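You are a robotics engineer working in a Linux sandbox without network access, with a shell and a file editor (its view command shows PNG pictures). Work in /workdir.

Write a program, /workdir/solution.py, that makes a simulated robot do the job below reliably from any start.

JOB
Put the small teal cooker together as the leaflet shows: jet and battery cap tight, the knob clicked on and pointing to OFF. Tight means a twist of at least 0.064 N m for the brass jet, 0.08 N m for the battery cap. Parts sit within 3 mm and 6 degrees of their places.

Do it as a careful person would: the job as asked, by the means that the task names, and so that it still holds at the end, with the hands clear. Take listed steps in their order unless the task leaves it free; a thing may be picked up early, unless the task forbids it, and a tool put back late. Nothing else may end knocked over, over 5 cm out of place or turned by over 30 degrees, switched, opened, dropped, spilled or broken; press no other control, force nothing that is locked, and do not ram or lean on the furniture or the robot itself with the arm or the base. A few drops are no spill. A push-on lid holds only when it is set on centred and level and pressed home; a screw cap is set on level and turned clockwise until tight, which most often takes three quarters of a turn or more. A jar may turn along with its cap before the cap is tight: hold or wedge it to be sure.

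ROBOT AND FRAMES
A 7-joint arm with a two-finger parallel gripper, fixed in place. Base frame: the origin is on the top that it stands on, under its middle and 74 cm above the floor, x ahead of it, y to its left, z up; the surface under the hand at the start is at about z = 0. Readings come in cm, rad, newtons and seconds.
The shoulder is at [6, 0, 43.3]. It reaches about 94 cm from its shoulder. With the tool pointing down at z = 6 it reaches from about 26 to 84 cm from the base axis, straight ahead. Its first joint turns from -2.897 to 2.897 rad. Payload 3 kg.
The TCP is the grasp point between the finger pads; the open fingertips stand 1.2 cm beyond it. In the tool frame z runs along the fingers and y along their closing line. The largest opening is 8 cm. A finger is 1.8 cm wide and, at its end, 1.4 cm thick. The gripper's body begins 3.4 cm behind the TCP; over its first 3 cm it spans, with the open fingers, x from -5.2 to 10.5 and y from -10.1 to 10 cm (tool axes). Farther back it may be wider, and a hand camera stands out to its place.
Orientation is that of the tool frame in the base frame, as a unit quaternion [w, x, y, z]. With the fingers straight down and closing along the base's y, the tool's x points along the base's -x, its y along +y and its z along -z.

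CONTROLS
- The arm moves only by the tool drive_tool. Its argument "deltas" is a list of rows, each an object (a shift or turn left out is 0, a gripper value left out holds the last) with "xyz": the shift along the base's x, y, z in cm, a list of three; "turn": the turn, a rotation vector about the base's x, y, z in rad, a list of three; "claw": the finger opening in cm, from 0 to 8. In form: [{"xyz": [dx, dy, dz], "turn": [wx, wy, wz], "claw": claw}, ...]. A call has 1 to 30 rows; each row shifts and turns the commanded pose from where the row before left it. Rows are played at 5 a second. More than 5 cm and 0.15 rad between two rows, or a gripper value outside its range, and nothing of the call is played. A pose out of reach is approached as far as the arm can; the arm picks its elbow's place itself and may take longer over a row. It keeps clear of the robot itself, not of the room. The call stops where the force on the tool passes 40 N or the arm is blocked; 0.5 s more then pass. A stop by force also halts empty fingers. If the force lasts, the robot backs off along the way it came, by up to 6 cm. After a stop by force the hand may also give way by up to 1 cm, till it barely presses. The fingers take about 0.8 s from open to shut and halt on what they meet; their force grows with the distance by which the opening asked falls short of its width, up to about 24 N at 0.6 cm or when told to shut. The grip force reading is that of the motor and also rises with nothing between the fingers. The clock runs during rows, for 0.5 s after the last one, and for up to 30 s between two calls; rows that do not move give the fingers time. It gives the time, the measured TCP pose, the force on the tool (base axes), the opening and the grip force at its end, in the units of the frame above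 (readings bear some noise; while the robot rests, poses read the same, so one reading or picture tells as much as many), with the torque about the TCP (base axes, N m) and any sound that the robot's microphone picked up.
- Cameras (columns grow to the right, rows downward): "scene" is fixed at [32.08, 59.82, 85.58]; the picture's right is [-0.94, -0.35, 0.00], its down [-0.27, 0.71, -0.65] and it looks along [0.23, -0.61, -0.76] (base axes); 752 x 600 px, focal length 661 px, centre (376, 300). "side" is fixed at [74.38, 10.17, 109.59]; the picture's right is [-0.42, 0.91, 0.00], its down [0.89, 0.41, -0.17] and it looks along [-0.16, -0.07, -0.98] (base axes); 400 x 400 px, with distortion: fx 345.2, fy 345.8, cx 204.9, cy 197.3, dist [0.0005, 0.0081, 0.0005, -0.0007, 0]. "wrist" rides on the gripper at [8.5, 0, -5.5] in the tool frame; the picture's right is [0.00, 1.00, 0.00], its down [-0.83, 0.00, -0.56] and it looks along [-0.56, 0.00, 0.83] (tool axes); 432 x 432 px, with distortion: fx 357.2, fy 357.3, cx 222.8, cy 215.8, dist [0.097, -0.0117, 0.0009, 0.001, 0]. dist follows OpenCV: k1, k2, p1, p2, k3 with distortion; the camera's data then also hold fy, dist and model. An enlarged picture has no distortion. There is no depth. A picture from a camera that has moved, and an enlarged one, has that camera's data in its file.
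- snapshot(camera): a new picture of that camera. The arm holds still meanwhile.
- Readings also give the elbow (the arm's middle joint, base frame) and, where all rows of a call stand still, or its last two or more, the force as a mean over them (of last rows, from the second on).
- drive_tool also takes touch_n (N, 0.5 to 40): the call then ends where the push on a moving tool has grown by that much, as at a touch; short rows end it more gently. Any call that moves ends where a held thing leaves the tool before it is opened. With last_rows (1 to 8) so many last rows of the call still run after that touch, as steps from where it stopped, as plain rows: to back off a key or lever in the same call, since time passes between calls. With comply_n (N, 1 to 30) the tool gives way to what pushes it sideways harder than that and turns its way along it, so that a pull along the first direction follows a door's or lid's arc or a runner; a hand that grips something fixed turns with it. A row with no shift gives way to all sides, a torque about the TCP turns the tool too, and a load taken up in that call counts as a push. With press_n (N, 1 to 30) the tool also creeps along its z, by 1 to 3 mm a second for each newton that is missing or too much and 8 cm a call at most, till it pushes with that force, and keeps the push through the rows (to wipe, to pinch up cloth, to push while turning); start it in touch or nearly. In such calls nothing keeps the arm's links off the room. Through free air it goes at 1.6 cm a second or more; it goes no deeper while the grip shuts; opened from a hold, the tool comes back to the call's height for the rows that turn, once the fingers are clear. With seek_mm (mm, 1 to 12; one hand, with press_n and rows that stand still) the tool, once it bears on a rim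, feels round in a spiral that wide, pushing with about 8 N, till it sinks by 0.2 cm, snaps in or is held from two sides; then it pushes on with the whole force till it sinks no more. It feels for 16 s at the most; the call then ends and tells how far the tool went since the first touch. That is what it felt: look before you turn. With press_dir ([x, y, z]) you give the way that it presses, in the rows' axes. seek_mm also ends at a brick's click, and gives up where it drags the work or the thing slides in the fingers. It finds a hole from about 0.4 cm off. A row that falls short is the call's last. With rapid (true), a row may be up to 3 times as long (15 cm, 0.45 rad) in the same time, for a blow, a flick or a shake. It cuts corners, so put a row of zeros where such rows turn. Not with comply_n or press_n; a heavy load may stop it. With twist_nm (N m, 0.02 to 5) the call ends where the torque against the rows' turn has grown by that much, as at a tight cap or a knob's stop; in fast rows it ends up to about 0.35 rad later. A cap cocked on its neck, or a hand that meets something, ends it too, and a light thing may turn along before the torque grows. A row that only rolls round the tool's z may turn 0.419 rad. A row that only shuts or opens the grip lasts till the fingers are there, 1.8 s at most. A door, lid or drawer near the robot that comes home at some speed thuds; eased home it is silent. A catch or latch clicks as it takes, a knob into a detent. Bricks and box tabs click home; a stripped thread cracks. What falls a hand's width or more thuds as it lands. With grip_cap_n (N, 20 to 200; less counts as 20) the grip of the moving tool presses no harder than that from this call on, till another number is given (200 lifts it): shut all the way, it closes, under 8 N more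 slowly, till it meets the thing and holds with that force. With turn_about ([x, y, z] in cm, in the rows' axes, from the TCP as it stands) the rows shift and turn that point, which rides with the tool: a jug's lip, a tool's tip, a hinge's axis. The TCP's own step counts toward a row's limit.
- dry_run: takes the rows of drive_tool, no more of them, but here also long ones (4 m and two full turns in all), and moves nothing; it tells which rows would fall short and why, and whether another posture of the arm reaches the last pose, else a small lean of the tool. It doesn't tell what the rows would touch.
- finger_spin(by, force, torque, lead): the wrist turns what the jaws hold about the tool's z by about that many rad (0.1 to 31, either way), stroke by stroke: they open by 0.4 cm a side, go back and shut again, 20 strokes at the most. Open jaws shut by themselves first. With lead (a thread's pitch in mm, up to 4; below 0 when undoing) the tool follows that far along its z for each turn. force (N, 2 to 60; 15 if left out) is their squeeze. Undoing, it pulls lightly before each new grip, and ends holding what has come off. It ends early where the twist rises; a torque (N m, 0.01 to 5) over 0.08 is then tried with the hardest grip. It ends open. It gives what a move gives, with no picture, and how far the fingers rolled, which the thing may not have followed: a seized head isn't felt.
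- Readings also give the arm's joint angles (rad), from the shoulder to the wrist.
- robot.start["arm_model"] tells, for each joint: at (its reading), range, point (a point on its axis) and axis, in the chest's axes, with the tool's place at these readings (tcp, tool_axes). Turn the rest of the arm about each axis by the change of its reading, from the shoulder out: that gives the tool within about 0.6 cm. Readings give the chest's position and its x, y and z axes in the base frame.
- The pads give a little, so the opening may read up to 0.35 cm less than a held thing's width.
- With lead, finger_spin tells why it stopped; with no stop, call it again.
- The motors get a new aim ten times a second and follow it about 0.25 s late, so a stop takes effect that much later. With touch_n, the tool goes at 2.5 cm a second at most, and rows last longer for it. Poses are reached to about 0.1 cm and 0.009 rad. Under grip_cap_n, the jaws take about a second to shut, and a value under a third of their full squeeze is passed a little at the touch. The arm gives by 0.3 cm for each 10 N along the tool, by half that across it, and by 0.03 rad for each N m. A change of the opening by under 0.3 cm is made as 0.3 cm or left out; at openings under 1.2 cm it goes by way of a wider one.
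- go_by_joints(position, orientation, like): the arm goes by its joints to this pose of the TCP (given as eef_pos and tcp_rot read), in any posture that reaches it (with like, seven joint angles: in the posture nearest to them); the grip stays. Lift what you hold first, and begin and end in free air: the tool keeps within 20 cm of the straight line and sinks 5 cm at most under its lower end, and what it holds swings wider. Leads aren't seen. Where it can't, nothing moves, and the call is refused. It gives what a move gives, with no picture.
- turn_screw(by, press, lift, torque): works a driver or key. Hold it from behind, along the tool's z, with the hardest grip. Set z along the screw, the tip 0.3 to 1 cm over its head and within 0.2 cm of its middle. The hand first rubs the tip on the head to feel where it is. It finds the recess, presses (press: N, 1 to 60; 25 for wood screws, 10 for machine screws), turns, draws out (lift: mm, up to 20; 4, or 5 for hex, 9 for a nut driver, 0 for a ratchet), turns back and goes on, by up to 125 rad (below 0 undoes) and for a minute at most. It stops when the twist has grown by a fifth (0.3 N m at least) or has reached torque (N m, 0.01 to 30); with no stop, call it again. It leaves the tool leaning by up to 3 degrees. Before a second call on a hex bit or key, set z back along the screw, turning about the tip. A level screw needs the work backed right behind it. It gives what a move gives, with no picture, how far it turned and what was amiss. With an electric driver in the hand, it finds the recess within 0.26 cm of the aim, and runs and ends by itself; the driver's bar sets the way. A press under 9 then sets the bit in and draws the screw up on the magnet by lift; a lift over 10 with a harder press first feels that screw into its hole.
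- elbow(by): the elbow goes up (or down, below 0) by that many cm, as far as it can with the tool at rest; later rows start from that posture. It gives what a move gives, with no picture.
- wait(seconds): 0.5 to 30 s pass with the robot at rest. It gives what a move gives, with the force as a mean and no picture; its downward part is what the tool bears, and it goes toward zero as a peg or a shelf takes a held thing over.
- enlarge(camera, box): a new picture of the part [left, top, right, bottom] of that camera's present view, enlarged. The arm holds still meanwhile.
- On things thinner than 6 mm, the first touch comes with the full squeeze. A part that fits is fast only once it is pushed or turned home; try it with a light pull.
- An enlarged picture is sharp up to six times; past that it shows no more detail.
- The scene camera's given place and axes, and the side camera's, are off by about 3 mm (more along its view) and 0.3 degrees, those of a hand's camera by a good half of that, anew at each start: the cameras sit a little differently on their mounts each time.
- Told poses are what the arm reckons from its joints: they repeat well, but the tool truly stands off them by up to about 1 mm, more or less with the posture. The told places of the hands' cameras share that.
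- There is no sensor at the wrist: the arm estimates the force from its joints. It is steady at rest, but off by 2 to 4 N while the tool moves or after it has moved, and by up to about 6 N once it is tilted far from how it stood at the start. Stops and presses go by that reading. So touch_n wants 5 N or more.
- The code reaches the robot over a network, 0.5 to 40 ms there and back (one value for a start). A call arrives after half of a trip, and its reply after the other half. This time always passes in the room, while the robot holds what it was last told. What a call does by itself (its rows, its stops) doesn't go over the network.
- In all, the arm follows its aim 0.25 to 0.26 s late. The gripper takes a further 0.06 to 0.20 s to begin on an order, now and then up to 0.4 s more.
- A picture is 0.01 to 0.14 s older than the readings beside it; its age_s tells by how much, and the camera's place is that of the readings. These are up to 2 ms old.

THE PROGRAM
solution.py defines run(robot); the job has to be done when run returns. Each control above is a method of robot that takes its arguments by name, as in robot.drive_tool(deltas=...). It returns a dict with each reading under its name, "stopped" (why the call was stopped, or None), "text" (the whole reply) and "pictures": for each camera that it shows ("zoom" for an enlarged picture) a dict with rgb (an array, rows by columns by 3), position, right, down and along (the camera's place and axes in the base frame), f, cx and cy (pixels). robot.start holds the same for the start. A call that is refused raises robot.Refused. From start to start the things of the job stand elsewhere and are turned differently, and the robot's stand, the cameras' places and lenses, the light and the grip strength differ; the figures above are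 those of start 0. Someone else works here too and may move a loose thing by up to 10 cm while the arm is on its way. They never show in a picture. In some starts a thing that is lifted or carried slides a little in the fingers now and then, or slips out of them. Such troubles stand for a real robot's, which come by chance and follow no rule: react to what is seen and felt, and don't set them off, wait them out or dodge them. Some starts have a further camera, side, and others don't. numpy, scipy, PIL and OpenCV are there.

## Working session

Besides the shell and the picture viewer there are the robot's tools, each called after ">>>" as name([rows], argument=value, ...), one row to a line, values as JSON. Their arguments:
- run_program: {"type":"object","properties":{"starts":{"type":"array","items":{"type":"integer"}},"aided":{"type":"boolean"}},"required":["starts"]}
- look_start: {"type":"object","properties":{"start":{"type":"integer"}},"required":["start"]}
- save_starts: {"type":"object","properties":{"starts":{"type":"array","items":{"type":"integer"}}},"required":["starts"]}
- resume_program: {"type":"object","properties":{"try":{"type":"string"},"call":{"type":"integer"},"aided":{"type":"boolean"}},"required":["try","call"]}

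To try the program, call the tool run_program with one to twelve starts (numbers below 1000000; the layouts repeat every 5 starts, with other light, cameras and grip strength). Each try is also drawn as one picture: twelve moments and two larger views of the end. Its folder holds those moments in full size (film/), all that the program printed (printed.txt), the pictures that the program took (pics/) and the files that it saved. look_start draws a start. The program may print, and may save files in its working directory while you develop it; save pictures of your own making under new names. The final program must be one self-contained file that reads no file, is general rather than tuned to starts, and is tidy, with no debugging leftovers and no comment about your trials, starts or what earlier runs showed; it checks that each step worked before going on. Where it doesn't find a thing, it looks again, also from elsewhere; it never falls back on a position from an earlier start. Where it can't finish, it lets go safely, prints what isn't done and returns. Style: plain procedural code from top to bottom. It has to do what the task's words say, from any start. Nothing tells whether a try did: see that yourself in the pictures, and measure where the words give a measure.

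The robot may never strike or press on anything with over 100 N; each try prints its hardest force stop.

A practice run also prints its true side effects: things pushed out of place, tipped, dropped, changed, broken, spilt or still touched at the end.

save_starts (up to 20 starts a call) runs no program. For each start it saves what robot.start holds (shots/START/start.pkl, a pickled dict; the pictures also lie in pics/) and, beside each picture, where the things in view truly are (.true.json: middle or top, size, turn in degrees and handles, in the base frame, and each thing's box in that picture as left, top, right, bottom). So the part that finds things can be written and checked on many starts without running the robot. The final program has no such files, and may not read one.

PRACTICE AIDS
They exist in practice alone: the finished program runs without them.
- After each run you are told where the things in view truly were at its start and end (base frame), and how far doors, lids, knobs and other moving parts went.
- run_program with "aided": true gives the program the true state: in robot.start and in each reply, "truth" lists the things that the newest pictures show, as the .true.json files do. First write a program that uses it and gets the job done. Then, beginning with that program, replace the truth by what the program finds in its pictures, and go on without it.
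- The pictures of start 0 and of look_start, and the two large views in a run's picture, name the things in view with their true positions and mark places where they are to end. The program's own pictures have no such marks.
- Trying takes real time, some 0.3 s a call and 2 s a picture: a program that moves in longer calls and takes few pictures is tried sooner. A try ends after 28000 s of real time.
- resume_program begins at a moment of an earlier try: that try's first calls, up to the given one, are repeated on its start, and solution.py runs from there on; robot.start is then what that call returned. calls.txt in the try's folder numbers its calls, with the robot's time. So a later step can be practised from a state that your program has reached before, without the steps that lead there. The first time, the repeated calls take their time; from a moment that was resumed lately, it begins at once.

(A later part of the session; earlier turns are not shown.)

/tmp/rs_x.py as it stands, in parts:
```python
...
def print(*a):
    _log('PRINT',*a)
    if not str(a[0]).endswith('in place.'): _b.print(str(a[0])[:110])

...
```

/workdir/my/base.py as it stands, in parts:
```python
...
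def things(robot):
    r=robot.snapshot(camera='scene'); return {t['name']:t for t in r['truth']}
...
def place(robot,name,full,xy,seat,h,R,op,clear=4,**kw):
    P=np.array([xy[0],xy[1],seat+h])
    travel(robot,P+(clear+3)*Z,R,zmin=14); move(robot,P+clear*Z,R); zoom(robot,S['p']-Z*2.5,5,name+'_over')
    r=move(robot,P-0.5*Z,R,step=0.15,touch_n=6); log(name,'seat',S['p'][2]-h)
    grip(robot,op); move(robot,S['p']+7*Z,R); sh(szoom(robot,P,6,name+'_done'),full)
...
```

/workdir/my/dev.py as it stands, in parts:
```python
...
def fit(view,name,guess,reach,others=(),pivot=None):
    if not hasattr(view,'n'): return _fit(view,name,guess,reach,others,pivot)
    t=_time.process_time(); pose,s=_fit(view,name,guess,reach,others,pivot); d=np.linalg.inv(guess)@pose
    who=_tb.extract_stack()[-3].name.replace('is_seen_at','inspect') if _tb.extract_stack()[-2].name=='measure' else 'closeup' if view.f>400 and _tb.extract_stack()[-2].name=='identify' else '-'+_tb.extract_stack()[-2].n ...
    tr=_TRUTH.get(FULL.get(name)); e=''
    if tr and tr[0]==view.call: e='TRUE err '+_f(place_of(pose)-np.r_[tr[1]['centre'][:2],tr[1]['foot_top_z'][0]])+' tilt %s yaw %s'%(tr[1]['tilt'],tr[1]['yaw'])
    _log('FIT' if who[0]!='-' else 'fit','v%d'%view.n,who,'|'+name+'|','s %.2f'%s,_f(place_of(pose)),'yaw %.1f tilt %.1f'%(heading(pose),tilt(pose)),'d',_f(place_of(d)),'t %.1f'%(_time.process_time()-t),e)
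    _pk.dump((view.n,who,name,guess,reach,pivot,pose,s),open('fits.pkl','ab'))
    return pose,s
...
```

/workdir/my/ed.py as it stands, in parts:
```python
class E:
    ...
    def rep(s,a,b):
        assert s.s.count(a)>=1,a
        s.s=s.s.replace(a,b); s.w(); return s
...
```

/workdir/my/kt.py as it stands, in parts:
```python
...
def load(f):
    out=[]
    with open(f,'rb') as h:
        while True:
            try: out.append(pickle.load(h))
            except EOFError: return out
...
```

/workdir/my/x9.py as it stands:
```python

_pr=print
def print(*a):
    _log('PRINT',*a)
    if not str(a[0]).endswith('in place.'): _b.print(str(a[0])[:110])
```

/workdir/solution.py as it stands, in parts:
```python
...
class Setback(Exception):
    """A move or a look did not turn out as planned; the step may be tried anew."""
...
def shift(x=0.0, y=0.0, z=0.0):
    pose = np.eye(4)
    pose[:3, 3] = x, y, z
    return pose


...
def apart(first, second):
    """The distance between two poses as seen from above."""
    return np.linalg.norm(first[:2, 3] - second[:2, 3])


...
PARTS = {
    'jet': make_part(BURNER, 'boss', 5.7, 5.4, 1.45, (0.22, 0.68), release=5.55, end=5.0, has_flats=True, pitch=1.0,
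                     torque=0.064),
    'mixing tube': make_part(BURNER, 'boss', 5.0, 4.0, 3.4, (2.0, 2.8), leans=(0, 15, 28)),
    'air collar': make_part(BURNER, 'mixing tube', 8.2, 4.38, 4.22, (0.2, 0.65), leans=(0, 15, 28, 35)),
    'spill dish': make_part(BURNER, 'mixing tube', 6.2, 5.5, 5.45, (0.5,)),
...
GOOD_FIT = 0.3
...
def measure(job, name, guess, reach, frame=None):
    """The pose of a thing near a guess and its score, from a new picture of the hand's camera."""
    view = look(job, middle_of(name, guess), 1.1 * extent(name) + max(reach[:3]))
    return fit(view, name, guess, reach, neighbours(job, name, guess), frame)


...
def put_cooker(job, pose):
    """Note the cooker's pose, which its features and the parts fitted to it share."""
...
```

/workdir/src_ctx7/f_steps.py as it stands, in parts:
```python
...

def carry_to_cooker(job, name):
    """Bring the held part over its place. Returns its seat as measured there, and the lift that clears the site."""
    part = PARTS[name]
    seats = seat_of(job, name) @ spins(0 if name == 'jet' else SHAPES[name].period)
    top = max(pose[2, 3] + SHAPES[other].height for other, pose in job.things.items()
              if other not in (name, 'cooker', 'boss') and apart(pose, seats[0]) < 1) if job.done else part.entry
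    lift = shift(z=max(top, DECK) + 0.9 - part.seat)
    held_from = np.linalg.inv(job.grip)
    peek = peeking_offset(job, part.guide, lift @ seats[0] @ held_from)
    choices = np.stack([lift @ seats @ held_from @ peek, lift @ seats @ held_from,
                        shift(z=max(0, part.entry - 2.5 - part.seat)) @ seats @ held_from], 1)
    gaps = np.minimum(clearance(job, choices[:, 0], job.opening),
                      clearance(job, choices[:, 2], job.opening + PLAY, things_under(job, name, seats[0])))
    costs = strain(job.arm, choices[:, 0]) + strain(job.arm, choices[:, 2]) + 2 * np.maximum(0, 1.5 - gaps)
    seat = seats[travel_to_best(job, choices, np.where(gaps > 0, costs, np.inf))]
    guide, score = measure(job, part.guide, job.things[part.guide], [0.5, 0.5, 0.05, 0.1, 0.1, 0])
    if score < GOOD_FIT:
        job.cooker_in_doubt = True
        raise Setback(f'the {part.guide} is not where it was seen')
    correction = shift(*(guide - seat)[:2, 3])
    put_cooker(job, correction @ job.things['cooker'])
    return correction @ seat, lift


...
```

```bash
cd /workdir && for d in runs/046* runs/047*; do echo "$(basename $d | cut -c5-) $(grep FINAL $d/log.txt | sed -E 's/.*FINAL//; s/,z[0-9.]+,t0,y-?[0-9]+//g; s/ batt.*//')"; done; tail -5 runs/047_start70/printed.txt; tail -3 runs/047_start70/calls.txt | cut -c1-200
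```

```text
start52  yaw 136.0 jet(0.0,0.0) tube(-0.1,0.0) coll(-0.1,0.0) dish(-0.1,0.0) cup(-0.2,0.0) ring(-0.1,0.0) disc(-0.1,0.0)
start59  yaw 89.0 jet(0.0,0.0) tube(-0.1,0.1) coll(0.0,0.1) dish(-0.1,0.1) cup(0.0,0.1) ring(0.0,0.1) disc(0.0,0.1)
start60  yaw 136.0 jet(0.0,0.0) tube(0.0,-0.1) coll(0.0,-0.2) dish(0.0,-0.1) cup(0.0,-0.1) ring(-0.1,-0.1) disc(-0.1,-0.1)
start61  yaw 87.0 jet(0.0,0.0) tube(-0.1,0.1) coll(-0.1,0.0) dish(0.0,0.0) cup(-0.1,0.1) ring(-0.1,0.1) disc(-0.1,0.0)
start62  yaw 136.0 jet(0.0,0.0) tube(0.0,0.0) coll(0.1,0.0) dish(0.0,0.1) cup(0.1,0.0) ring(0.2,0.0) disc(0.2,0.0)
start63  yaw 140.0 jet(0.0,0.0) tube(0.0,-0.1) coll(0.0,-0.1) dish(0.1,-0.1) cup(0.1,-0.1) ring(0.1,-0.2) disc(0.2,-0.2)
start64  yaw 89.0 jet(0.0,0.0) tube(0.0,0.0) coll(0.0,0.1) dish(0.0,0.0) cup(0.0,0.1) ring(0.0,0.0) disc(0.0,0.0)
start65  yaw 136.0 jet(0.0,0.0) tube(0.0,-0.1) coll(0.0,-0.1) dish(0.0,-0.1) cup(0.0,-0.1) ring(0.0,-0.1) disc(-0.1,-0.1)
start66  yaw 87.0 jet(0.0,0.0) tube(0.0,0.0) coll(0.0,-0.1) dish(0.0,-0.1) cup(0.0,-0.1) ring(0.0,-0.1) disc(-0.1,-0.1)
start67  yaw 136.0 jet(0.0,0.0) tube(0.1,0.0) coll(0.1,0.0) dish(0.0,0.0) cup(0.1,-0.1) ring(0.2,-0.1) disc(0.2,-0.1)
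start68  yaw 140.0 jet(0.0,0.0) tube(0.1,0.0) coll(0.1,0.0) dish(0.0,0.0) cup(0.1,0.0) ring(0.2,-0.1) disc(0.2,-0.1)
start69  yaw 89.0 jet(0.0,0.0) tube(0.0,0.0) coll(0.0,0.0) dish(0.0,0.0) cup(0.1,0.1) ring(0.0,0.1) disc(0.1,0.1)
start70  yaw 136.0 jet(0.0,0.0) tube(0.1,0.0) coll(0.2,0.0) dish(0.0,0.0) cup(0.2,0.0) ring(0.2,0.0) disc(0.3,0.0)
start71  yaw 87.0 jet(0.0,0.0) tube(0.0,0.0) coll(0.0,-0.1) dish(0.0,0.0) cup(0.0,0.0) ring(0.1,0.0) disc(0.1,0.0)
start72  yaw 136.0 jet(0.0,0.0) tube(0.1,0.0) coll(0.1,0.0) dish(-0.1,0.0) cup(0.1,0.0) ring(0.2,0.0) disc(0.3,0.0)
start73  yaw 140.0 jet(0.0,0.0) tube(0.0,0.0) coll(0.0,0.0) dish(-0.1,0.0) cup(0.0,0.0) ring(0.1,0.0) disc(0.1,0.0)
start74  yaw 89.0 jet(0.0,0.0) tube(0.0,0.0) coll(0.0,0.0) dish(0.0,0.0) cup(0.0,0.0) ring(0.0,0.0) disc(0.0,-0.1)
start75  yaw 136.0 jet(0.0,0.0) tube(0.0,0.0) coll(0.1,0.0) dish(0.0,0.0) cup(0.1,0.0) ring(0.1,-0.1) disc(0.0,-0.1)
start76  yaw 87.0 jet(0.0,0.0) tube(0.0,0.1) coll(0.0,0.2) dish(0.0,0.1) cup(0.1,0.1) ring(0.1,0.1) disc(0.0,0.0)
start77  yaw 136.0 jet(0.0,0.0) tube(0.1,0.0) coll(0.1,0.0) dish(0.0,0.0) cup(0.0,0.0) ring(0.0,0.0) disc(-0.1,0.1)
start78  yaw 140.0 jet(0.0,0.0) tube(0.0,0.1) coll(0.1,0.2) dish(0.0,0.0) cup(0.1,0.1) ring(0.1,0.1) disc(0.1,0.0)
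start79  yaw 89.0 jet(0.0,0.0) tube(0.0,0.1) coll(0.0,0.0) dish(0.0,0.0) cup(-0.1,0.1) ring(-0.1,0.1) disc(0.0,0.2)
start80  yaw 136.0 jet(0.0,0.0) tube(-0.1,-0.1) coll(0.0,-0.1) dish(0.0,-0.1) cup(-0.1,-0.1) ring(-0.1,-0.2) disc(-0.1,-0.2)
start81  yaw 87.0 jet(0.0,0.0) tube(0.0,0.0) coll(0.0,0.1) dish(0.0,0.0) cup(0.0,0.0) ring(0.0,0.0) disc(0.0,0.0)
Setback: the battery cap is not where it was seen.
The cooker is put together.
397 709.9 s drive_tool
398 710.0 s enlarge
399 711.7 s drive_tool
```

View /workdir/runs/047_start70/film.png

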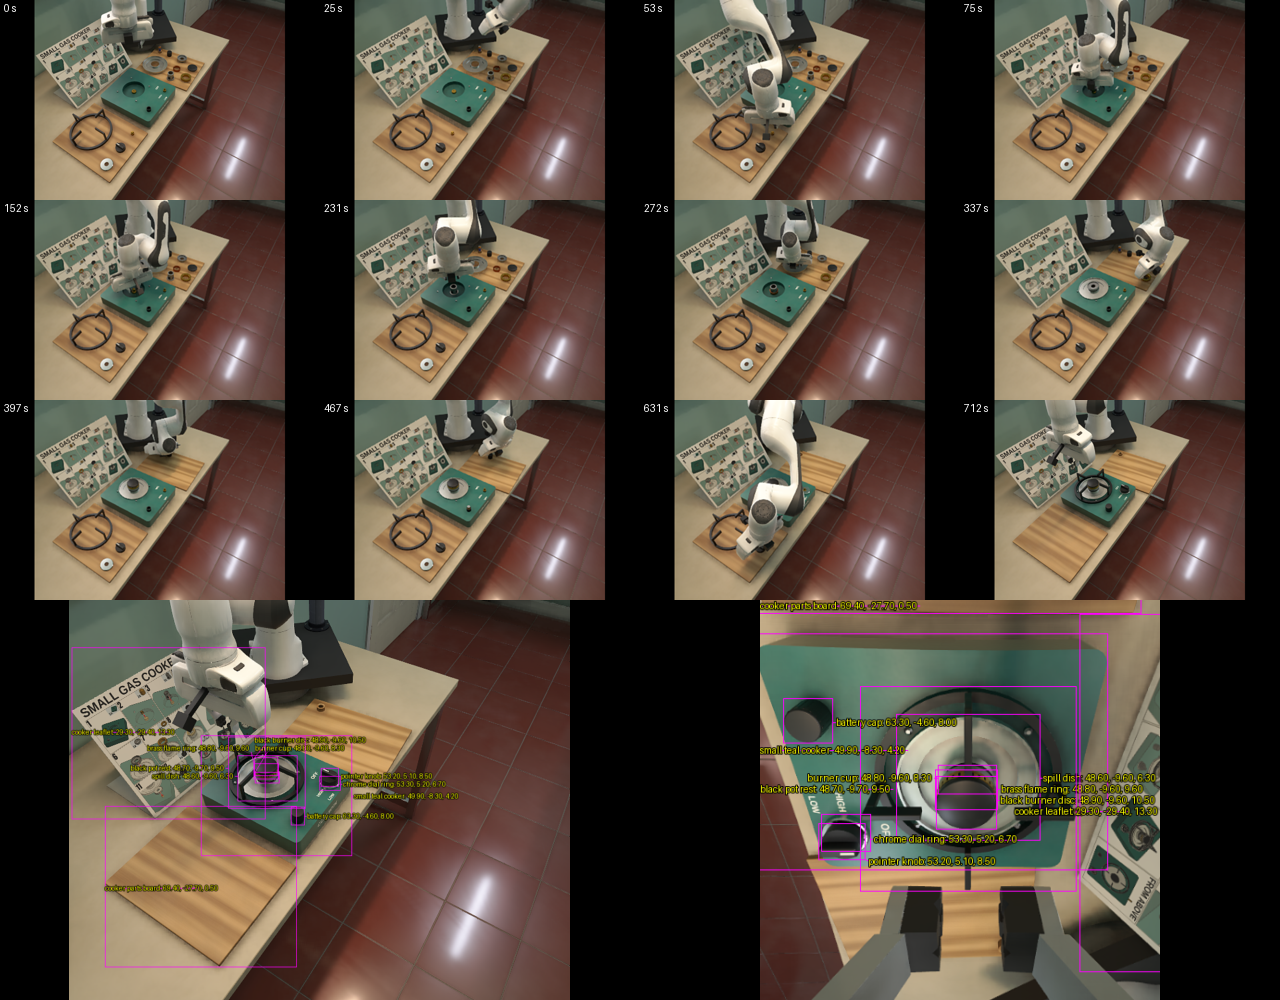

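```bash
cd /workdir && for d in runs/046* runs/047*; do echo -n "$(basename $d | cut -c10-):$(grep FINAL $d/log.txt | sed -E 's/.* rest//; s/,z[0-9.]+//') "; done; echo; for s in 70 72; do grep -E "FIT.*(carry_to_cooker|inspect)|held|HELD" runs/047_start$s/log.txt | grep -E "tube|dish|cup|ring|disc" | grep -v "battery\|dial" | sed -E 's/^[0-9]+ [0-9]+ //; s/ t [0-9.]+//; s/yaw [-0-9.]+ tilt [0-9.]+ d \[[^]]*\]//; s/ tilt [0-9.]+ yaw.*//; s/true tilt.*change//' | grep -v "^held" | cut -c1-120; echo; done
```

```text
52:(-0.1,-0.1,t0,y-44) 59:(0.0,0.1,t0,y-91) 60:(0.1,-0.1,t0,y-44) 61:(0.1,0.0,t0,y-93) 62:(0.1,0.0,t0,y-44) 63:(0.1,-0.1,t0,y-40) 64:(0.0,0.1,t0,y-91) 65:(0.1,-0.2,t0,y-44) 66:(0.0,-0.1,t0,y-93) 67:(0.1,-0.1,t0,y-44) 68:(0.1,0.0,t0,y-40) 69:(0.0,-0.1,t0,y-91) 70:(0.1,-0.1,t0,y-44) 71:(0.0,-0.1,t0,y-93) 72:(0.0,-0.1,t0,y-44) 73:(-0.1,-0.1,t0,y-40) 74:(0.0,-0.1,t0,y-91) 75:(-0.1,-0.1,t0,y-44) 76:(0.0,0.0,t0,y-92) 77:(-0.1,0.1,t0,y-44) 78:(0.1,0.0,t0,y-40) 79:(0.0,0.0,t0,y-91) 80:(0.0,-0.1,t0,y-44) 81:(0.0,-0.1,t0,y-93) 
FIT v43 inspect |mixing tube| s 0.65 [48.70 -9.62 4.03]  TRUE err [-0.00 -0.02 0.03]
FIT v46 carry_to_cooker |mixing tube| s 0.64 [48.69 -9.58 4.00]  TRUE err [-0.01 0.02 0.00]
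FIT v52 carry_to_cooker |mixing tube| s 0.55 [48.72 -9.66 4.01]  TRUE err [0.02 -0.06 0.01]
HELD spill dish err [0.05 -0.03 0.49]  [0.05 0.02 0.00]
FIT v56 inspect |spill dish| s 0.67 [48.62 -9.59 5.50]  TRUE err [0.02 0.01 -0.00]
FIT v59 carry_to_cooker |mixing tube| s 0.69 [48.69 -9.63 4.01]  TRUE err [-0.01 -0.03 0.01]
FIT v62 inspect |burner cup| s 0.70 [48.80 -9.70 7.22]  TRUE err [-0.00 -0.00 0.02]
FIT v65 carry_to_cooker |burner cup| s 0.66 [48.77 -9.71 7.22]  TRUE err [-0.03 -0.01 0.02]
FIT v68 inspect |flame ring| s 0.65 [48.86 -9.66 8.72]  TRUE err [0.06 -0.06 0.02]
FIT v71 carry_to_cooker |flame ring| s 0.67 [48.83 -9.68 8.71]  TRUE err [0.03 -0.08 0.01]
FIT v74 inspect |burner disc| s 0.75 [48.99 -9.70 9.64]  TRUE err [0.09 -0.10 -0.16]
FIT v113 carry_to_cooker |spill dish| s 0.57 [48.56 -9.63 5.51]  TRUE err [-0.04 -0.03 0.01]

FIT v41 inspect |mixing tube| s 0.65 [47.75 -9.18 4.00]  TRUE err [-0.05 -0.08 -0.00]
FIT v44 carry_to_cooker |mixing tube| s 0.64 [47.74 -9.16 4.00]  TRUE err [-0.06 -0.06 0.00]
FIT v50 carry_to_cooker |mixing tube| s 0.57 [47.69 -9.19 4.00]  TRUE err [-0.01 0.01 0.00]
FIT v53 inspect |spill dish| s 0.69 [47.66 -9.27 5.43]  TRUE err [-0.04 -0.07 -0.07]
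FIT v63 carry_to_cooker |mixing tube| s 0.71 [47.68 -9.18 4.00]  TRUE err [-0.02 0.02 0.00]
FIT v66 inspect |burner cup| s 0.70 [47.81 -9.20 7.22]  TRUE err [0.01 -0.00 0.02]
FIT v69 carry_to_cooker |burner cup| s 0.56 [47.83 -9.19 7.22]  TRUE err [0.03 0.01 0.02]
FIT v72 inspect |flame ring| s 0.65 [47.97 -9.22 8.72]  TRUE err [-0.03 -0.02 0.02]
FIT v75 carry_to_cooker |flame ring| s 0.64 [47.97 -9.17 8.69]  TRUE err [-0.03 0.03 -0.01]
FIT v78 inspect |burner disc| s 0.76 [48.13 -9.22 9.65]  TRUE err [0.03 -0.02 -0.15]
FIT v110 carry_to_cooker |spill dish| s 0.55 [47.59 -9.22 5.49]  TRUE err [-0.01 -0.02 -0.01]
```

```bash
cd /workdir && export OMP_NUM_THREADS=1 && cat > my/bias.py <<'EOF'
import glob,pickle,sys,numpy as np,re,collections
sys.path.insert(0,'my')
res=collections.defaultdict(list)
for d in sorted(sum([glob.glob('runs/%s*'%p) for p in sys.argv[1:]],[])):
    fits=[];f=open(d+'/fits.pkl','rb')
    while True:
        try: fits.append(pickle.load(f))
        except EOFError: break
    g=None
    row=[]
    for n,who,name,guess,reach,piv,pose,s in fits:
        if who=='carry_to_cooker':
            v=pickle.load(open(d+'/v%03d.pkl'%n,'rb')); 
            if g is None or g[2]!=v['held']: g=(pose,v['tool'],v['held'])
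        if who=='inspect' and g and name==g[2]:
            t=g[1]; a=np.arctan2(-t[0,1],t[1,1])  # heading of camera side
            x=t[:2,0]/np.linalg.norm(t[:2,0]); y=np.array([-x[1],x[0]])
            v=pickle.load(open(d+'/v%03d.pkl'%n,'rb'))
            cam=v['pose'][:3,3]; p=pose[:3,3]+[0,0,.7]; ray=p-cam
            p=p+ray*(guess[2,3]-pose[2,3])/ray[2]
            e=p[:2]-g[0][:2,3]
            lean=np.degrees(np.arccos(-t[2,2]))
            res[name].append((e@x,e@y,lean)); 
            if name in('burner cup','flame ring','burner disc','mixing tube'): row.append('%s(%.2f,%.2f l%d y%d)'%(name[-4:],e@x,e@y,round(lean),np.degrees(np.arctan2(x[1],x[0]))))
            g=None
    print(d[-2:],*row)
for k,v in res.items():
    v=np.array(v); print(k,len(v),'mean',v.mean(0).round(3),'sd',v.std(0).round(3))
EOF
python3 my/bias.py 046 047
```

```text
52 tube(0.06,0.05 l15 y165)  cup(0.06,-0.03 l28 y166) ring(-0.10,0.07 l15 y166) disc(-0.02,-0.04 l15 y166)
59 tube(0.10,0.03 l15 y108)  cup(-0.07,0.01 l28 y118) ring(-0.05,0.01 l15 y118) disc(-0.05,-0.01 l28 y119)
60 tube(-0.02,0.06 l15 y165)  cup(0.03,0.00 l28 y165) ring(0.02,0.01 l15 y165) disc(0.09,0.02 l15 y165)
61 tube(-0.06,0.08 l28 y101)  cup(0.00,0.02 l28 y117) ring(0.03,0.02 l15 y117) disc(-0.11,-0.07 l28 y117)
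62 tube(-0.08,0.05 l15 y165)  cup(-0.06,-0.08 l28 y166) ring(-0.10,0.01 l15 y166) disc(-0.09,-0.06 l15 y166)
63 tube(-0.02,-0.00 l28 y-169)  cup(-0.00,-0.03 l28 y170) ring(-0.08,0.00 l15 y170) disc(-0.06,0.03 l15 y169)
64 tube(0.09,-0.01 l15 y108)  cup(0.05,-0.03 l28 y119) ring(-0.05,0.02 l15 y119) disc(0.01,-0.04 l28 y119)
65 tube(0.09,-0.03 l28 y174)  cup(-0.01,0.01 l28 y165) ring(0.02,-0.07 l15 y165) disc(0.03,0.07 l15 y165)
66 tube(0.00,-0.01 l15 y106)  cup(-0.07,0.09 l28 y117) ring(-0.01,-0.05 l15 y117) disc(-0.07,0.04 l28 y117)
67 tube(0.00,0.01 l15 y165)  cup(-0.00,0.00 l28 y166) ring(-0.12,-0.02 l15 y166) disc(-0.10,0.02 l15 y166)
68 tube(-0.02,0.11 l28 y-170)  cup(-0.03,0.02 l28 y170) ring(0.09,0.04 l15 y169) disc(-0.13,0.03 l15 y169)
69 tube(0.01,-0.03 l15 y108)  cup(0.05,-0.05 l28 y118) ring(0.08,-0.00 l15 y118) disc(0.02,-0.02 l28 y118)
70 tube(-0.07,-0.05 l15 y175)  cup(-0.13,0.04 l28 y165) ring(-0.09,-0.07 l15 y165) disc(-0.04,-0.02 l15 y165)
71 tube(-0.00,-0.03 l15 y107)  cup(-0.10,-0.03 l28 y117) ring(-0.03,-0.09 l15 y117) disc(-0.03,-0.08 l28 y117)
72 tube(0.04,-0.03 l15 y165)  cup(-0.14,-0.01 l28 y166) ring(-0.15,-0.01 l15 y165) disc(-0.06,0.01 l15 y166)
73 tube(0.05,0.05 l28 y-169)  cup(0.02,0.05 l28 y169) ring(-0.17,-0.02 l15 y169) disc(-0.09,-0.01 l15 y169)
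74 tube(0.01,0.06 l15 y108)  cup(-0.05,0.01 l28 y118) ring(-0.00,-0.02 l15 y118) disc(-0.05,0.01 l28 y119)
75 tube(-0.11,0.03 l15 y175)  cup(-0.03,-0.07 l28 y165) ring(-0.03,0.02 l15 y165) disc(-0.00,0.08 l15 y165)
76 tube(0.05,-0.10 l15 y106)  cup(-0.05,0.02 l28 y117) ring(-0.03,-0.00 l15 y117) disc(0.03,0.07 l28 y116)
77 tube(-0.01,-0.01 l15 y165)  cup(0.11,0.03 l28 y165) ring(0.08,-0.05 l28 y165) disc(0.08,-0.05 l15 y165)
78 tube(-0.02,-0.05 l28 y-178)  cup(-0.08,-0.01 l28 y169) ring(-0.04,-0.00 l15 y169) disc(-0.10,0.04 l15 y170)
79 tube(0.06,-0.03 l15 y108)  cup(-0.07,0.05 l28 y119) ring(0.09,-0.09 l15 y119) disc(-0.04,-0.09 l28 y118)
80 tube(-0.02,0.07 l15 y176)  cup(0.08,-0.04 l28 y166) ring(-0.00,0.02 l15 y165) disc(-0.08,0.09 l15 y165)
81 tube(-0.02,0.02 l15 y107)  cup(-0.05,-0.08 l28 y117) ring(-0.04,0.02 l15 y117) disc(0.02,-0.03 l28 y117)
jet 24 mean [3.300e-02 5.000e-03 7.075e+00] sd [0.04  0.027 7.396]
mixing tube 24 mean [4.00e-03 1.00e-02 1.82e+01] sd [0.053 0.05  5.726]
air collar 24 mean [-1.8000e-02  1.4000e-02  2.8033e+01] sd [0.07  0.052 0.18 ]
spill dish 24 mean [ 2.3000e-02 -1.0000e-03  2.7917e+01] sd [0.072 0.059 0.147]
burner cup 24 mean [-2.3000e-02 -5.0000e-03  2.7942e+01] sd [0.064 0.042 0.171]
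flame ring 24 mean [-2.8000e-02 -1.0000e-02  1.5471e+01] sd [0.072 0.039 2.608]
burner disc 24 mean [-0.035 -0.    20.396] sd [0.056 0.049 6.462]
battery 24 mean [-4.800e-02 -2.000e-02  5.539e+01] sd [0.115 0.041 3.938]
battery cap 24 mean [-2.4000e-02 -3.0000e-03  3.6963e+01] sd [0.04  0.047 5.163]
dial ring 24 mean [-3.8000e-02 -1.9000e-02  2.0432e+01] sd [0.063 0.047 6.343]
knob 26 mean [ 1.0000e-03 -1.2000e-02  1.5085e+01] sd [0.049 0.042 0.141]
pot rest 24 mean [0.023 0.002 0.309] sd [0.11  0.067 0.162]
```

```bash
cd /workdir/my && cat > e.py <<'EOF'
from ed import E
f = E('f_steps.py')
f.rep('''def carry_to_cooker(job, name):
    """Bring the held part over its place. Returns its seat as measured there, and the lift that clears the site."""
''', '''def measure_seat(job, name, seat):
    """Correct a seat, and the cooker's pose with it, by a look at the part's guide.

    The burner's upper parts are aimed a little towards the middle of the dish, so that their play doesn't add up.
    """
    part, reach = PARTS[name], [0.5, 0.5, 0.05, 0.1, 0.1, 0]
    guide, score = measure(job, part.guide, job.things[part.guide], reach)
    if score < GOOD_FIT:
        job.cooker_in_doubt = True
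        raise Setback(f'the {part.guide} is not where it was seen')
    middle = guide
    if name in ('burner cup', 'flame ring', 'burner disc'):
        dish, score = measure(job, 'spill dish', job.things['spill dish'], reach)
        middle = dish if score > GOOD_FIT and apart(dish, guide) < 0.45 else guide
    put_cooker(job, shift(*(middle - seat)[:2, 3]) @ job.things['cooker'])
    share = 0.12 / max(apart(middle, guide), 0.12)
    return shift(*(guide + share * (middle - guide) - seat)[:2, 3]) @ seat


def carry_to_cooker(job, name):
    """Bring the held part over its place. Returns its seat as measured there, and the lift that clears the site."""
''')
f.rep('''    guide, score = measure(job, part.guide, job.things[part.guide], [0.5, 0.5, 0.05, 0.1, 0.1, 0])
    if score < GOOD_FIT:
        job.cooker_in_doubt = True
        raise Setback(f'the {part.guide} is not where it was seen')
    correction = shift(*(guide - seat)[:2, 3])
    put_cooker(job, correction @ job.things['cooker'])
    return correction @ seat, lift
''', '''    return measure_seat(job, name, seat), lift
''')
EOF
python3 e.py && cd .. && sed -i "s/_tb.extract_stack()\[-3\].name.replace('is_seen_at','inspect')/_tb.extract_stack()[-3].name.replace('is_seen_at','inspect').replace('measure_seat','carry_to_cooker')/" my/dev.py && sh my/build.sh my/x9.py && grep -n "measure_seat" solution.py | cut -c1-100
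```

```text
1595 my/final.py
1379:def measure_seat(job, name, seat):
1413:    return measure_seat(job, name, seat), lift
1626:    who=_tb.extract_stack()[-3].name.replace('is_seen_at','inspect').replace('measure_seat','ca
```

>>> run_program(starts=[70,72,63,67,68,62,79,80,76,59], aided=true)

```text
start 70: the program ran to its end; ended at 662 s after 376 calls; force stops 1, the hardest at 40 N; side effects: none; picture: runs/048_start70/film.png
truly, at the start (base frame, cm): small teal cooker middle [49.9, -8.3, 4.2], turned 136.0 degrees; mixing tube middle [39.9, 11.6, 3.1], turned 138.0 degrees; copper air collar middle [33.7, 16.9, 1.7], turned 138.0 degrees; spill dish middle [27.7, 5.4, 1.8], turned 138.0 degrees; burner cup middle [26.2, 22.3, 2.1], turned 138.0 degrees; brass flame ring middle [42.1, 19.8, 1.9], turned 138.0 degrees; black burner disc middle [35.0, 25.9, 1.7], turned 138.0 degrees; black pot rest middle [65.6, -31.6, 4.3], turned 135.0 degrees; spark battery middle [15.4, 11.0, 3.5], turned 138.0 degrees; chrome dial ring middle [83.0, -25.7, 1.5], turned 135.0 degrees; brass jet middle [71.0, -13.7, 1.9], turned 135.0 degrees; battery cap middle [20.0, 16.0, 2.4], turned 138.0 degrees; pointer knob middle [76.9, -19.6, 2.3], turned 135.0 degrees; cooker leaflet middle [29.3, -29.4, 13.3], turned 132.0 degrees; cooker parts board middle [69.4, -27.7, 0.5], turned 135.0 degrees; cooker parts board middle [30.0, 14.0, 1.1], turned 138.0 degrees
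truly, at the end (base frame, cm): small teal cooker middle [50.0, -8.3, 4.2], turned 136.0 degrees; mixing tube middle [48.8, -9.6, 6.1], turned 136.0 degrees; copper air collar middle [48.8, -9.6, 5.1], turned 91.0 degrees; spill dish middle [48.7, -9.6, 6.3], turned 144.0 degrees; burner cup middle [48.7, -9.6, 8.3], turned 75.0 degrees; brass flame ring middle [48.7, -9.7, 9.6], turned 94.0 degrees; black burner disc middle [48.8, -9.8, 10.5], turned 84.0 degrees; black pot rest middle [48.8, -9.6, 9.5], turned -44.0 degrees; spark battery middle [63.3, -4.6, 6.5], turned 174.0 degrees; chrome dial ring middle [53.3, 5.2, 6.7], turned -20.0 degrees; brass jet middle [48.7, -9.6, 5.9], turned -43.0 degrees; battery cap middle [63.3, -4.6, 8.0], turned 103.0 degrees; pointer knob middle [53.3, 5.2, 8.5], turned 138.0 degrees; cooker parts board middle [69.5, -27.7, 0.5], turned 135.0 degrees; cooker leaflet middle [29.3, -29.4, 13.3], turned 132.0 degrees
The cooker is put together.

start 72: the program ran to its end; ended at 739 s after 405 calls; force stops 0; side effects: none; picture: runs/048_start72/film.png
truly, at the start (base frame, cm): small teal cooker middle [49.1, -7.9, 4.2], turned 136.0 degrees; mixing tube middle [39.8, 11.4, 3.1], turned 139.0 degrees; copper air collar middle [33.5, 16.7, 1.7], turned 139.0 degrees; spill dish middle [27.6, 5.1, 1.8], turned 139.0 degrees; burner cup middle [26.0, 21.9, 2.1], turned 139.0 degrees; brass flame ring middle [41.9, 19.7, 1.9], turned 139.0 degrees; black burner disc middle [34.7, 25.7, 1.7], turned 139.0 degrees; black pot rest middle [66.0, -30.8, 4.3], turned 136.0 degrees; spark battery middle [15.3, 10.5, 3.5], turned 139.0 degrees; chrome dial ring middle [83.3, -24.7, 1.5], turned 136.0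 degrees; brass jet middle [71.2, -12.9, 1.9], turned 136.0 degrees; battery cap middle [19.8, 15.6, 2.4], turned 139.0 degrees; pointer knob middle [77.1, -18.7, 2.3], turned 136.0 degrees; cooker parts board middle [29.9, 13.7, 1.1], turned 139.0 degrees; cooker leaflet middle [29.2, -30.4, 13.3], turned 136.0 degrees
truly, at the end (base frame, cm): small teal cooker middle [49.1, -7.9, 4.2], turned 136.0 degrees; mixing tube middle [47.9, -9.2, 6.1], turned 135.0 degrees; copper air collar middle [47.9, -9.2, 5.1], turned 94.0 degrees; spill dish middle [47.9, -9.2, 6.3], turned 145.0 degrees; burner cup middle [47.9, -9.3, 8.3], turned 101.0 degrees; brass flame ring middle [47.9, -9.3, 9.6], turned 95.0 degrees; black burner disc middle [47.9, -9.2, 10.5], turned 84.0 degrees; black pot rest middle [47.7, -9.1, 9.5], turned -45.0 degrees; spark battery middle [62.4, -4.1, 6.5], turned 176.0 degrees; chrome dial ring middle [52.3, 5.6, 6.7], turned -19.0 degrees; brass jet middle [47.8, -9.2, 5.9], turned -37.0 degrees; battery cap middle [62.5, -4.1, 8.0], turned 109.0 degrees; pointer knob middle [52.4, 5.6, 8.5], turned 137.0 degrees; cooker leaflet middle [29.2, -30.4, 13.3], turned 136.0 degrees; cooker parts board middle [29.9, 13.7, 1.1], turned 139.0 degrees; cooker parts board middle [69.8, -26.9, 0.5], turned 136.0 degrees
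Setback: the burner cup is not where it was seen.
Setback: the pot rest does not lie as it should.
The cooker is put together.

start 63: the program ran to its end; ended at 660 s after 379 calls; force stops 0; side effects: none; picture: runs/048_start63/film.png
truly, at the start (base frame, cm): small teal cooker middle [49.8, -6.2, 4.2], turned 140.0 degrees; mixing tube middle [39.6, 11.2, 3.1], turned 134.0 degrees; copper air collar middle [33.7, 17.0, 1.7], turned 134.0 degrees; spill dish middle [26.9, 5.9, 1.8], turned 134.0 degrees; burner cup middle [26.7, 22.8, 2.1], turned 134.0 degrees; brass flame ring middle [42.4, 19.2, 1.9], turned 134.0 degrees; black burner disc middle [35.8, 25.8, 1.7], turned 134.0 degrees; black pot rest middle [66.0, -31.4, 4.3], turned 134.0 degrees; spark battery middle [15.1, 12.4, 3.5], turned 134.0 degrees; chrome dial ring middle [83.6, -25.8, 1.5], turned 134.0 degrees; brass jet middle [71.8, -13.6, 1.9], turned 134.0 degrees; battery cap middle [20.0, 17.1, 2.4], turned 134.0 degrees; pointer knob middle [77.6, -19.6, 2.3], turned 134.0 degrees; cooker parts board middle [29.9, 14.4, 1.1], turned 134.0 degrees
truly, at the end (base frame, cm): small teal cooker middle [49.8, -6.2, 4.2], turned 140.0 degrees; mixing tube middle [48.7, -7.6, 6.1], turned 50.0 degrees; copper air collar middle [48.7, -7.6, 5.1], turned 94.0 degrees; spill dish middle [48.6, -7.7, 6.3], turned 73.0 degrees; burner cup middle [48.7, -7.7, 8.3], turned 74.0 degrees; brass flame ring middle [48.7, -7.7, 9.6], turned 134.0 degrees; black burner disc middle [48.7, -7.7, 10.5], turned 84.0 degrees; black pot rest middle [48.6, -7.7, 9.5], turned -40.0 degrees; chrome dial ring middle [52.2, 7.4, 6.7], turned -16.0 degrees; battery cap middle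 [62.8, -1.6, 8.0], turned 111.0 degrees; pointer knob middle [52.1, 7.4, 8.5], turned 140.0 degrees; cooker parts board middle [70.0, -27.6, 0.5], turned 134.0 degrees; cooker leaflet middle [26.3, -29.8, 13.3], turned 130.0 degrees
The cooker is put together.

start 67: the program ran to its end; ended at 662 s after 377 calls; force stops 0; side effects: none; picture: runs/048_start67/film.png
truly, at the start (base frame, cm): small teal cooker middle [49.1, -7.9, 4.2], turned 136.0 degrees; mixing tube middle [39.8, 11.4, 3.1], turned 139.0 degrees; copper air collar middle [33.5, 16.7, 1.7], turned 139.0 degrees; spill dish middle [27.6, 5.1, 1.8], turned 139.0 degrees; burner cup middle [26.0, 21.9, 2.1], turned 139.0 degrees; brass flame ring middle [41.9, 19.7, 1.9], turned 139.0 degrees; black burner disc middle [34.7, 25.7, 1.7], turned 139.0 degrees; black pot rest middle [66.0, -30.8, 4.3], turned 136.0 degrees; spark battery middle [15.3, 10.5, 3.5], turned 139.0 degrees; chrome dial ring middle [83.3, -24.7, 1.5], turned 136.0 degrees; brass jet middle [71.2, -12.9, 1.9], turned 136.0 degrees; battery cap middle [19.8, 15.6, 2.4], turned 139.0 degrees; pointer knob middle [77.1, -18.7, 2.3], turned 136.0 degrees; cooker parts board middle [29.9, 13.7, 1.1], turned 139.0 degrees
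truly, at the end (base frame, cm): small teal cooker middle [49.1, -7.9, 4.2], turned 136.0 degrees; mixing tube middle [47.9, -9.3, 6.1], turned 135.0 degrees; copper air collar middle [47.8, -9.3, 5.1], turned 95.0 degrees; spill dish middle [47.8, -9.3, 6.3], turned 145.0 degrees; burner cup middle [47.9, -9.3, 8.3], turned 75.0 degrees; brass flame ring middle [47.9, -9.3, 9.6], turned 94.0 degrees; black burner disc middle [48.0, -9.3, 10.5], turned 85.0 degrees; black pot rest middle [47.9, -9.3, 9.5], turned -44.0 degrees; spark battery middle [62.5, -4.2, 6.5], turned 175.0 degrees; chrome dial ring middle [52.3, 5.6, 6.7], turned -18.0 degrees; brass jet middle [47.9, -9.2, 5.9], turned -46.0 degrees; battery cap middle [62.5, -4.1, 8.0], turned 109.0 degrees; pointer knob middle [52.4, 5.6, 8.5], turned 139.0 degrees; cooker parts board middle [69.8, -26.9, 0.5], turned 136.0 degrees; cooker leaflet middle [29.2, -30.4, 13.3], turned 136.0 degrees
The cooker is put together.

start 68: the program ran to its end; ended at 643 s after 370 calls; force stops 0; side effects: none; picture: runs/048_start68/film.png
truly, at the start (base frame, cm): small teal cooker middle [49.8, -6.3, 4.2], turned 140.0 degrees; mixing tube middle [39.6, 11.2, 3.1], turned 134.0 degrees; copper air collar middle [33.8, 16.9, 1.7], turned 134.0 degrees; spill dish middle [26.9, 5.9, 1.8], turned 134.0 degrees; burner cup middle [26.7, 22.8, 2.1], turned 134.0 degrees; brass flame ring middle [42.4, 19.2, 1.9], turned 134.0 degrees; black burner disc middle [35.8, 25.8, 1.7], turned 134.0 degrees; black pot rest middle [66.0, -31.4, 4.3], turned 134.0 degrees; spark battery middle [15.1, 12.4, 3.5], turned 134.0 degrees; chrome dial ring middle [83.6, -25.9, 1.5], turned 134.0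 degrees; brass jet middle [71.8, -13.6, 1.9], turned 134.0 degrees; battery cap middle [20.0, 17.1, 2.4], turned 134.0 degrees; pointer knob middle [77.5, -19.6, 2.3], turned 134.0 degrees; cooker parts board middle [29.9, 14.3, 1.1], turned 134.0 degrees
truly, at the end (base frame, cm): small teal cooker middle [49.7, -6.2, 4.2], turned 140.0 degrees; mixing tube middle [48.6, -7.6, 6.1], turned 49.0 degrees; copper air collar middle [48.6, -7.7, 5.1], turned 93.0 degrees; spill dish middle [48.6, -7.6, 6.3], turned 74.0 degrees; burner cup middle [48.6, -7.6, 8.3], turned 74.0 degrees; brass flame ring middle [48.7, -7.6, 9.6], turned 134.0 degrees; black burner disc middle [48.7, -7.7, 10.5], turned 84.0 degrees; black pot rest middle [48.7, -7.7, 9.5], turned -39.0 degrees; spark battery middle [62.8, -1.7, 6.5], turned 176.0 degrees; chrome dial ring middle [52.1, 7.4, 6.7], turned -16.0 degrees; brass jet middle [48.5, -7.6, 5.9], turned -161.0 degrees; battery cap middle [62.8, -1.6, 8.0], turned 99.0 degrees; pointer knob middle [52.1, 7.4, 8.5], turned 140.0 degrees; cooker parts board middle [70.0, -27.6, 0.5], turned 134.0 degrees; cooker leaflet middle [26.3, -29.9, 13.3], turned 130.0 degrees
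The cooker is put together.

start 62: the program ran to its end; ended at 649 s after 371 calls; force stops 0; side effects: none; picture: runs/048_start62/film.png
truly, at the start (base frame, cm): small teal cooker middle [49.1, -7.9, 4.2], turned 136.0 degrees; mixing tube middle [39.8, 11.4, 3.1], turned 139.0 degrees; copper air collar middle [33.5, 16.7, 1.7], turned 139.0 degrees; spill dish middle [27.6, 5.1, 1.8], turned 139.0 degrees; burner cup middle [26.0, 21.9, 2.1], turned 139.0 degrees; brass flame ring middle [41.9, 19.7, 1.9], turned 139.0 degrees; black burner disc middle [34.7, 25.7, 1.7], turned 139.0 degrees; black pot rest middle [66.0, -30.8, 4.3], turned 136.0 degrees; spark battery middle [15.3, 10.5, 3.5], turned 139.0 degrees; chrome dial ring middle [83.3, -24.7, 1.5], turned 136.0 degrees; brass jet middle [71.2, -12.9, 1.9], turned 136.0 degrees; battery cap middle [19.8, 15.6, 2.4], turned 139.0 degrees; pointer knob middle [77.1, -18.7, 2.3], turned 136.0 degrees; cooker parts board middle [29.9, 13.7, 1.1], turned 139.0 degrees
truly, at the end (base frame, cm): small teal cooker middle [49.1, -7.8, 4.2], turned 136.0 degrees; mixing tube middle [47.9, -9.1, 6.1], turned 137.0 degrees; copper air collar middle [48.0, -9.1, 5.1], turned 95.0 degrees; spill dish middle [48.0, -9.1, 6.3], turned 145.0 degrees; burner cup middle [48.0, -9.1, 8.3], turned 76.0 degrees; brass flame ring middle [48.0, -9.1, 9.6], turned 95.0 degrees; black burner disc middle [48.0, -9.1, 10.5], turned 85.0 degrees; black pot rest middle [48.0, -9.2, 9.5], turned -44.0 degrees; spark battery middle [62.4, -4.0, 6.5], turned 176.0 degrees; chrome dial ring middle [52.4, 5.7, 6.7], turned -18.0 degrees; brass jet middle [47.9, -9.1, 5.9], turned -42.0 degrees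; battery cap middle [62.5, -4.0, 8.0], turned 108.0 degrees; pointer knob middle [52.3, 5.7, 8.5], turned 137.0 degrees; cooker parts board middle [69.8, -26.9, 0.5], turned 136.0 degrees; cooker leaflet middle [29.2, -30.4, 13.3], turned 136.0 degrees
The cooker is put together.

start 79: the program ran to its end; ended at 694 s after 394 calls; force stops 0; side effects: none; picture: runs/048_start79/film.png
truly, at the start (base frame, cm): small teal cooker middle [28.6, -39.1, 4.2], turned 89.0 degrees; mixing tube middle [35.5, -19.5, 3.1], turned 91.0 degrees; copper air collar middle [35.1, -11.3, 1.7], turned 91.0 degrees; spill dish middle [22.6, -14.7, 1.8], turned 91.0 degrees; burner cup middle [34.0, -2.2, 2.1], turned 91.0 degrees; brass flame ring middle [43.0, -15.5, 1.9], turned 91.0 degrees; black burner disc middle [42.6, -6.1, 1.7], turned 91.0 degrees; black pot rest middle [23.5, -67.2, 4.3], turned 90.0 degrees; spark battery middle [18.4, -1.9, 3.5], turned 91.0 degrees; chrome dial ring middle [40.0, -75.3, 1.5], turned 90.0 degrees; brass jet middle [39.9, -58.3, 1.9], turned 90.0 degrees; battery cap middle [25.2, -1.8, 2.4], turned 91.0 degrees; pointer knob middle [39.9, -66.6, 2.3], turned 90.0 degrees; cooker parts board middle [29.0, -67.2, 0.5], turned 90.0 degrees; cooker parts board middle [30.5, -10.5, 1.1], turned 91.0 degrees; cooker leaflet middle [-4.0, -42.4, 13.3], turned 100.0 degrees
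truly, at the end (base frame, cm): small teal cooker middle [28.6, -39.0, 4.2], turned 89.0 degrees; mixing tube middle [26.7, -38.9, 6.1], turned 88.0 degrees; copper air collar middle [26.7, -39.0, 5.1], turned 50.0 degrees; spill dish middle [26.7, -38.9, 6.3], turned 99.0 degrees; burner cup middle [26.7, -38.9, 8.3], turned 30.0 degrees; brass flame ring middle [26.7, -38.9, 9.6], turned 70.0 degrees; black burner disc middle [26.7, -38.9, 10.5], turned 40.0 degrees; black pot rest middle [26.7, -38.9, 9.5], turned -91.0 degrees; spark battery middle [40.4, -46.3, 6.5], turned 112.0 degrees; chrome dial ring middle [40.7, -32.3, 6.7], turned -40.0 degrees; brass jet middle [26.8, -39.0, 5.9], turned 149.0 degrees; battery cap middle [40.4, -46.3, 8.0], turned 55.0 degrees; pointer knob middle [40.7, -32.3, 8.5], turned 89.0 degrees; cooker parts board middle [29.0, -67.2, 0.5], turned 90.0 degrees; cooker leaflet middle [-4.0, -42.4, 13.3], turned 100.0 degrees
Setback: the spill dish slipped out of the fingers.
The cooker is put together.

start 80: the program ran to its end; ended at 699 s after 395 calls; force stops 0; side effects: none; picture: runs/048_start80/film.png
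truly, at the start (base frame, cm): small teal cooker middle [49.9, -8.3, 4.2], turned 136.0 degrees; mixing tube middle [39.9, 11.6, 3.1], turned 138.0 degrees; copper air collar middle [33.7, 16.9, 1.7], turned 138.0 degrees; spill dish middle [27.7, 5.4, 1.8], turned 138.0 degrees; burner cup middle [26.2, 22.3, 2.1], turned 138.0 degrees; brass flame ring middle [42.1, 19.8, 1.9], turned 138.0 degrees; black burner disc middle [35.0, 25.9, 1.7], turned 138.0 degrees; black pot rest middle [65.6, -31.6, 4.3], turned 135.0 degrees; spark battery middle [15.4, 11.0, 3.5], turned 138.0 degrees; chrome dial ring middle [83.0, -25.7, 1.5], turned 135.0 degrees; brass jet middle [71.0, -13.7, 1.9], turned 135.0 degrees; battery cap middle [20.0, 16.0, 2.4], turned 138.0 degrees; pointer knob middle [76.9, -19.6, 2.3], turned 135.0 degrees; cooker parts board middle [30.0, 14.0, 1.1], turned 138.0 degrees
truly, at the end (base frame, cm): small teal cooker middle [49.9, -8.4, 4.2], turned 136.0 degrees; mixing tube middle [48.6, -9.7, 6.1], turned 136.0 degrees; copper air collar middle [48.6, -9.8, 5.1], turned 94.0 degrees; spill dish middle [48.5, -9.7, 6.3], turned 144.0 degrees; burner cup middle [48.6, -9.8, 8.3], turned 75.0 degrees; brass flame ring middle [48.5, -9.8, 9.6], turned 94.0 degrees; black burner disc middle [48.5, -9.7, 10.5], turned 94.0 degrees; black pot rest middle [48.5, -9.8, 9.5], turned -44.0 degrees; spark battery middle [63.2, -4.7, 6.5], turned 174.0 degrees; chrome dial ring middle [53.1, 5.0, 6.7], turned -19.0 degrees; brass jet middle [48.6, -9.7, 5.9], turned -36.0 degrees; battery cap middle [63.2, -4.7, 8.0], turned 100.0 degrees; pointer knob middle [53.2, 5.1, 8.5], turned 137.0 degrees; cooker parts board middle [69.4, -27.7, 0.5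], turned 135.0 degrees; cooker leaflet middle [29.3, -29.4, 13.3], turned 132.0 degrees
Setback: the burner disc is not where it was seen.
The cooker is put together.

start 76: the program ran to its end; ended at 655 s after 395 calls; force stops 1, the hardest at 40 N; side effects: none; picture: runs/048_start76/film.png
truly, at the start (base frame, cm): small teal cooker middle [28.3, -40.1, 4.2], turned 87.0 degrees; mixing tube middle [33.9, -20.9, 3.1], turned 90.0 degrees; copper air collar middle [33.7, -12.7, 1.7], turned 90.0 degrees; spill dish middle [21.1, -16.0, 1.8], turned 90.0 degrees; burner cup middle [32.6, -3.6, 2.1], turned 90.0 degrees; brass flame ring middle [41.5, -17.0, 1.9], turned 90.0 degrees; black burner disc middle [41.3, -7.6, 1.7], turned 90.0 degrees; black pot rest middle [23.2, -68.2, 4.3], turned 90.0 degrees; spark battery middle [17.0, -3.2, 3.5], turned 90.0 degrees; chrome dial ring middle [39.8, -76.3, 1.5], turned 90.0 degrees; brass jet middle [39.6, -59.3, 1.9], turned 90.0 degrees; battery cap middle [23.8, -3.1, 2.4], turned 90.0 degrees; pointer knob middle [39.7, -67.6, 2.3], turned 90.0 degrees; cooker leaflet middle [-1.7, -40.5, 13.3], turned 84.0 degrees; cooker parts board middle [28.7, -68.2, 0.5], turned 90.0 degrees
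truly, at the end (base frame, cm): small teal cooker middle [28.4, -40.0, 4.2], turned 87.0 degrees; mixing tube middle [26.5, -39.9, 6.1], turned 87.0 degrees; copper air collar middle [26.5, -39.9, 5.1], turned 48.0 degrees; spill dish middle [26.5, -39.9, 6.3], turned 97.0 degrees; burner cup middle [26.4, -39.9, 8.3], turned 38.0 degrees; brass flame ring middle [26.5, -39.9, 9.6], turned 70.0 degrees; black burner disc middle [26.5, -39.9, 10.5], turned 37.0 degrees; black pot rest middle [26.5, -39.8, 9.5], turned -93.0 degrees; spark battery middle [40.0, -47.6, 6.5], turned 109.0 degrees; chrome dial ring middle [40.6, -33.5, 6.7], turned -42.0 degrees; brass jet middle [26.5, -39.9, 5.9], turned 148.0 degrees; battery cap middle [40.0, -47.6, 8.0], turned 62.0 degrees; pointer knob middle [40.6, -33.6, 8.5], turned 87.0 degrees; cooker parts board middle [28.7, -68.2, 0.5], turned 90.0 degrees; cooker leaflet middle [-1.7, -40.5, 13.3], turned 84.0 degrees
The cooker is put together.

start 59: the program ran to its end; ended at 661 s after 379 calls; force stops 0; side effects: none; picture: runs/048_start59/film.png
truly, at the start (base frame, cm): small teal cooker middle [28.6, -39.1, 4.2], turned 89.0 degrees; mixing tube middle [35.5, -19.5, 3.1], turned 91.0 degrees; copper air collar middle [35.1, -11.3, 1.7], turned 91.0 degrees; spill dish middle [22.6, -14.7, 1.8], turned 91.0 degrees; burner cup middle [34.0, -2.2, 2.1], turned 91.0 degrees; brass flame ring middle [43.0, -15.5, 1.9], turned 91.0 degrees; black burner disc middle [42.6, -6.1, 1.7], turned 91.0 degrees; black pot rest middle [23.5, -67.2, 4.3], turned 90.0 degrees; spark battery middle [18.4, -1.9, 3.5], turned 91.0 degrees; chrome dial ring middle [40.0, -75.3, 1.5], turned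 90.0 degrees; brass jet middle [39.9, -58.3, 1.9], turned 90.0 degrees; battery cap middle [25.2, -1.8, 2.4], turned 91.0 degrees; pointer knob middle [40.0, -66.6, 2.3], turned 90.0 degrees; cooker parts board middle [30.5, -10.5, 1.1], turned 91.0 degrees; cooker leaflet middle [-4.0, -42.4, 13.3], turned 100.0 degrees
truly, at the end (base frame, cm): small teal cooker middle [28.6, -39.1, 4.2], turned 89.0 degrees; mixing tube middle [26.7, -39.0, 6.1], turned 88.0 degrees; copper air collar middle [26.7, -39.0, 5.1], turned 50.0 degrees; spill dish middle [26.7, -39.1, 6.3], turned 101.0 degrees; burner cup middle [26.7, -39.0, 8.3], turned 29.0 degrees; brass flame ring middle [26.7, -39.1, 9.6], turned 59.0 degrees; black burner disc middle [26.6, -39.1, 10.5], turned 40.0 degrees; black pot rest middle [26.7, -39.2, 9.5], turned -91.0 degrees; spark battery middle [40.4, -46.4, 6.5], turned 119.0 degrees; chrome dial ring middle [40.7, -32.3, 6.7], turned -41.0 degrees; battery cap middle [40.4, -46.3, 8.0], turned 54.0 degrees; pointer knob middle [40.7, -32.3, 8.5], turned 88.0 degrees; cooker parts board middle [29.0, -67.2, 0.5], turned 90.0 degrees; cooker leaflet middle [-4.0, -42.4, 13.3], turned 100.0 degrees
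The cooker is put together.
```

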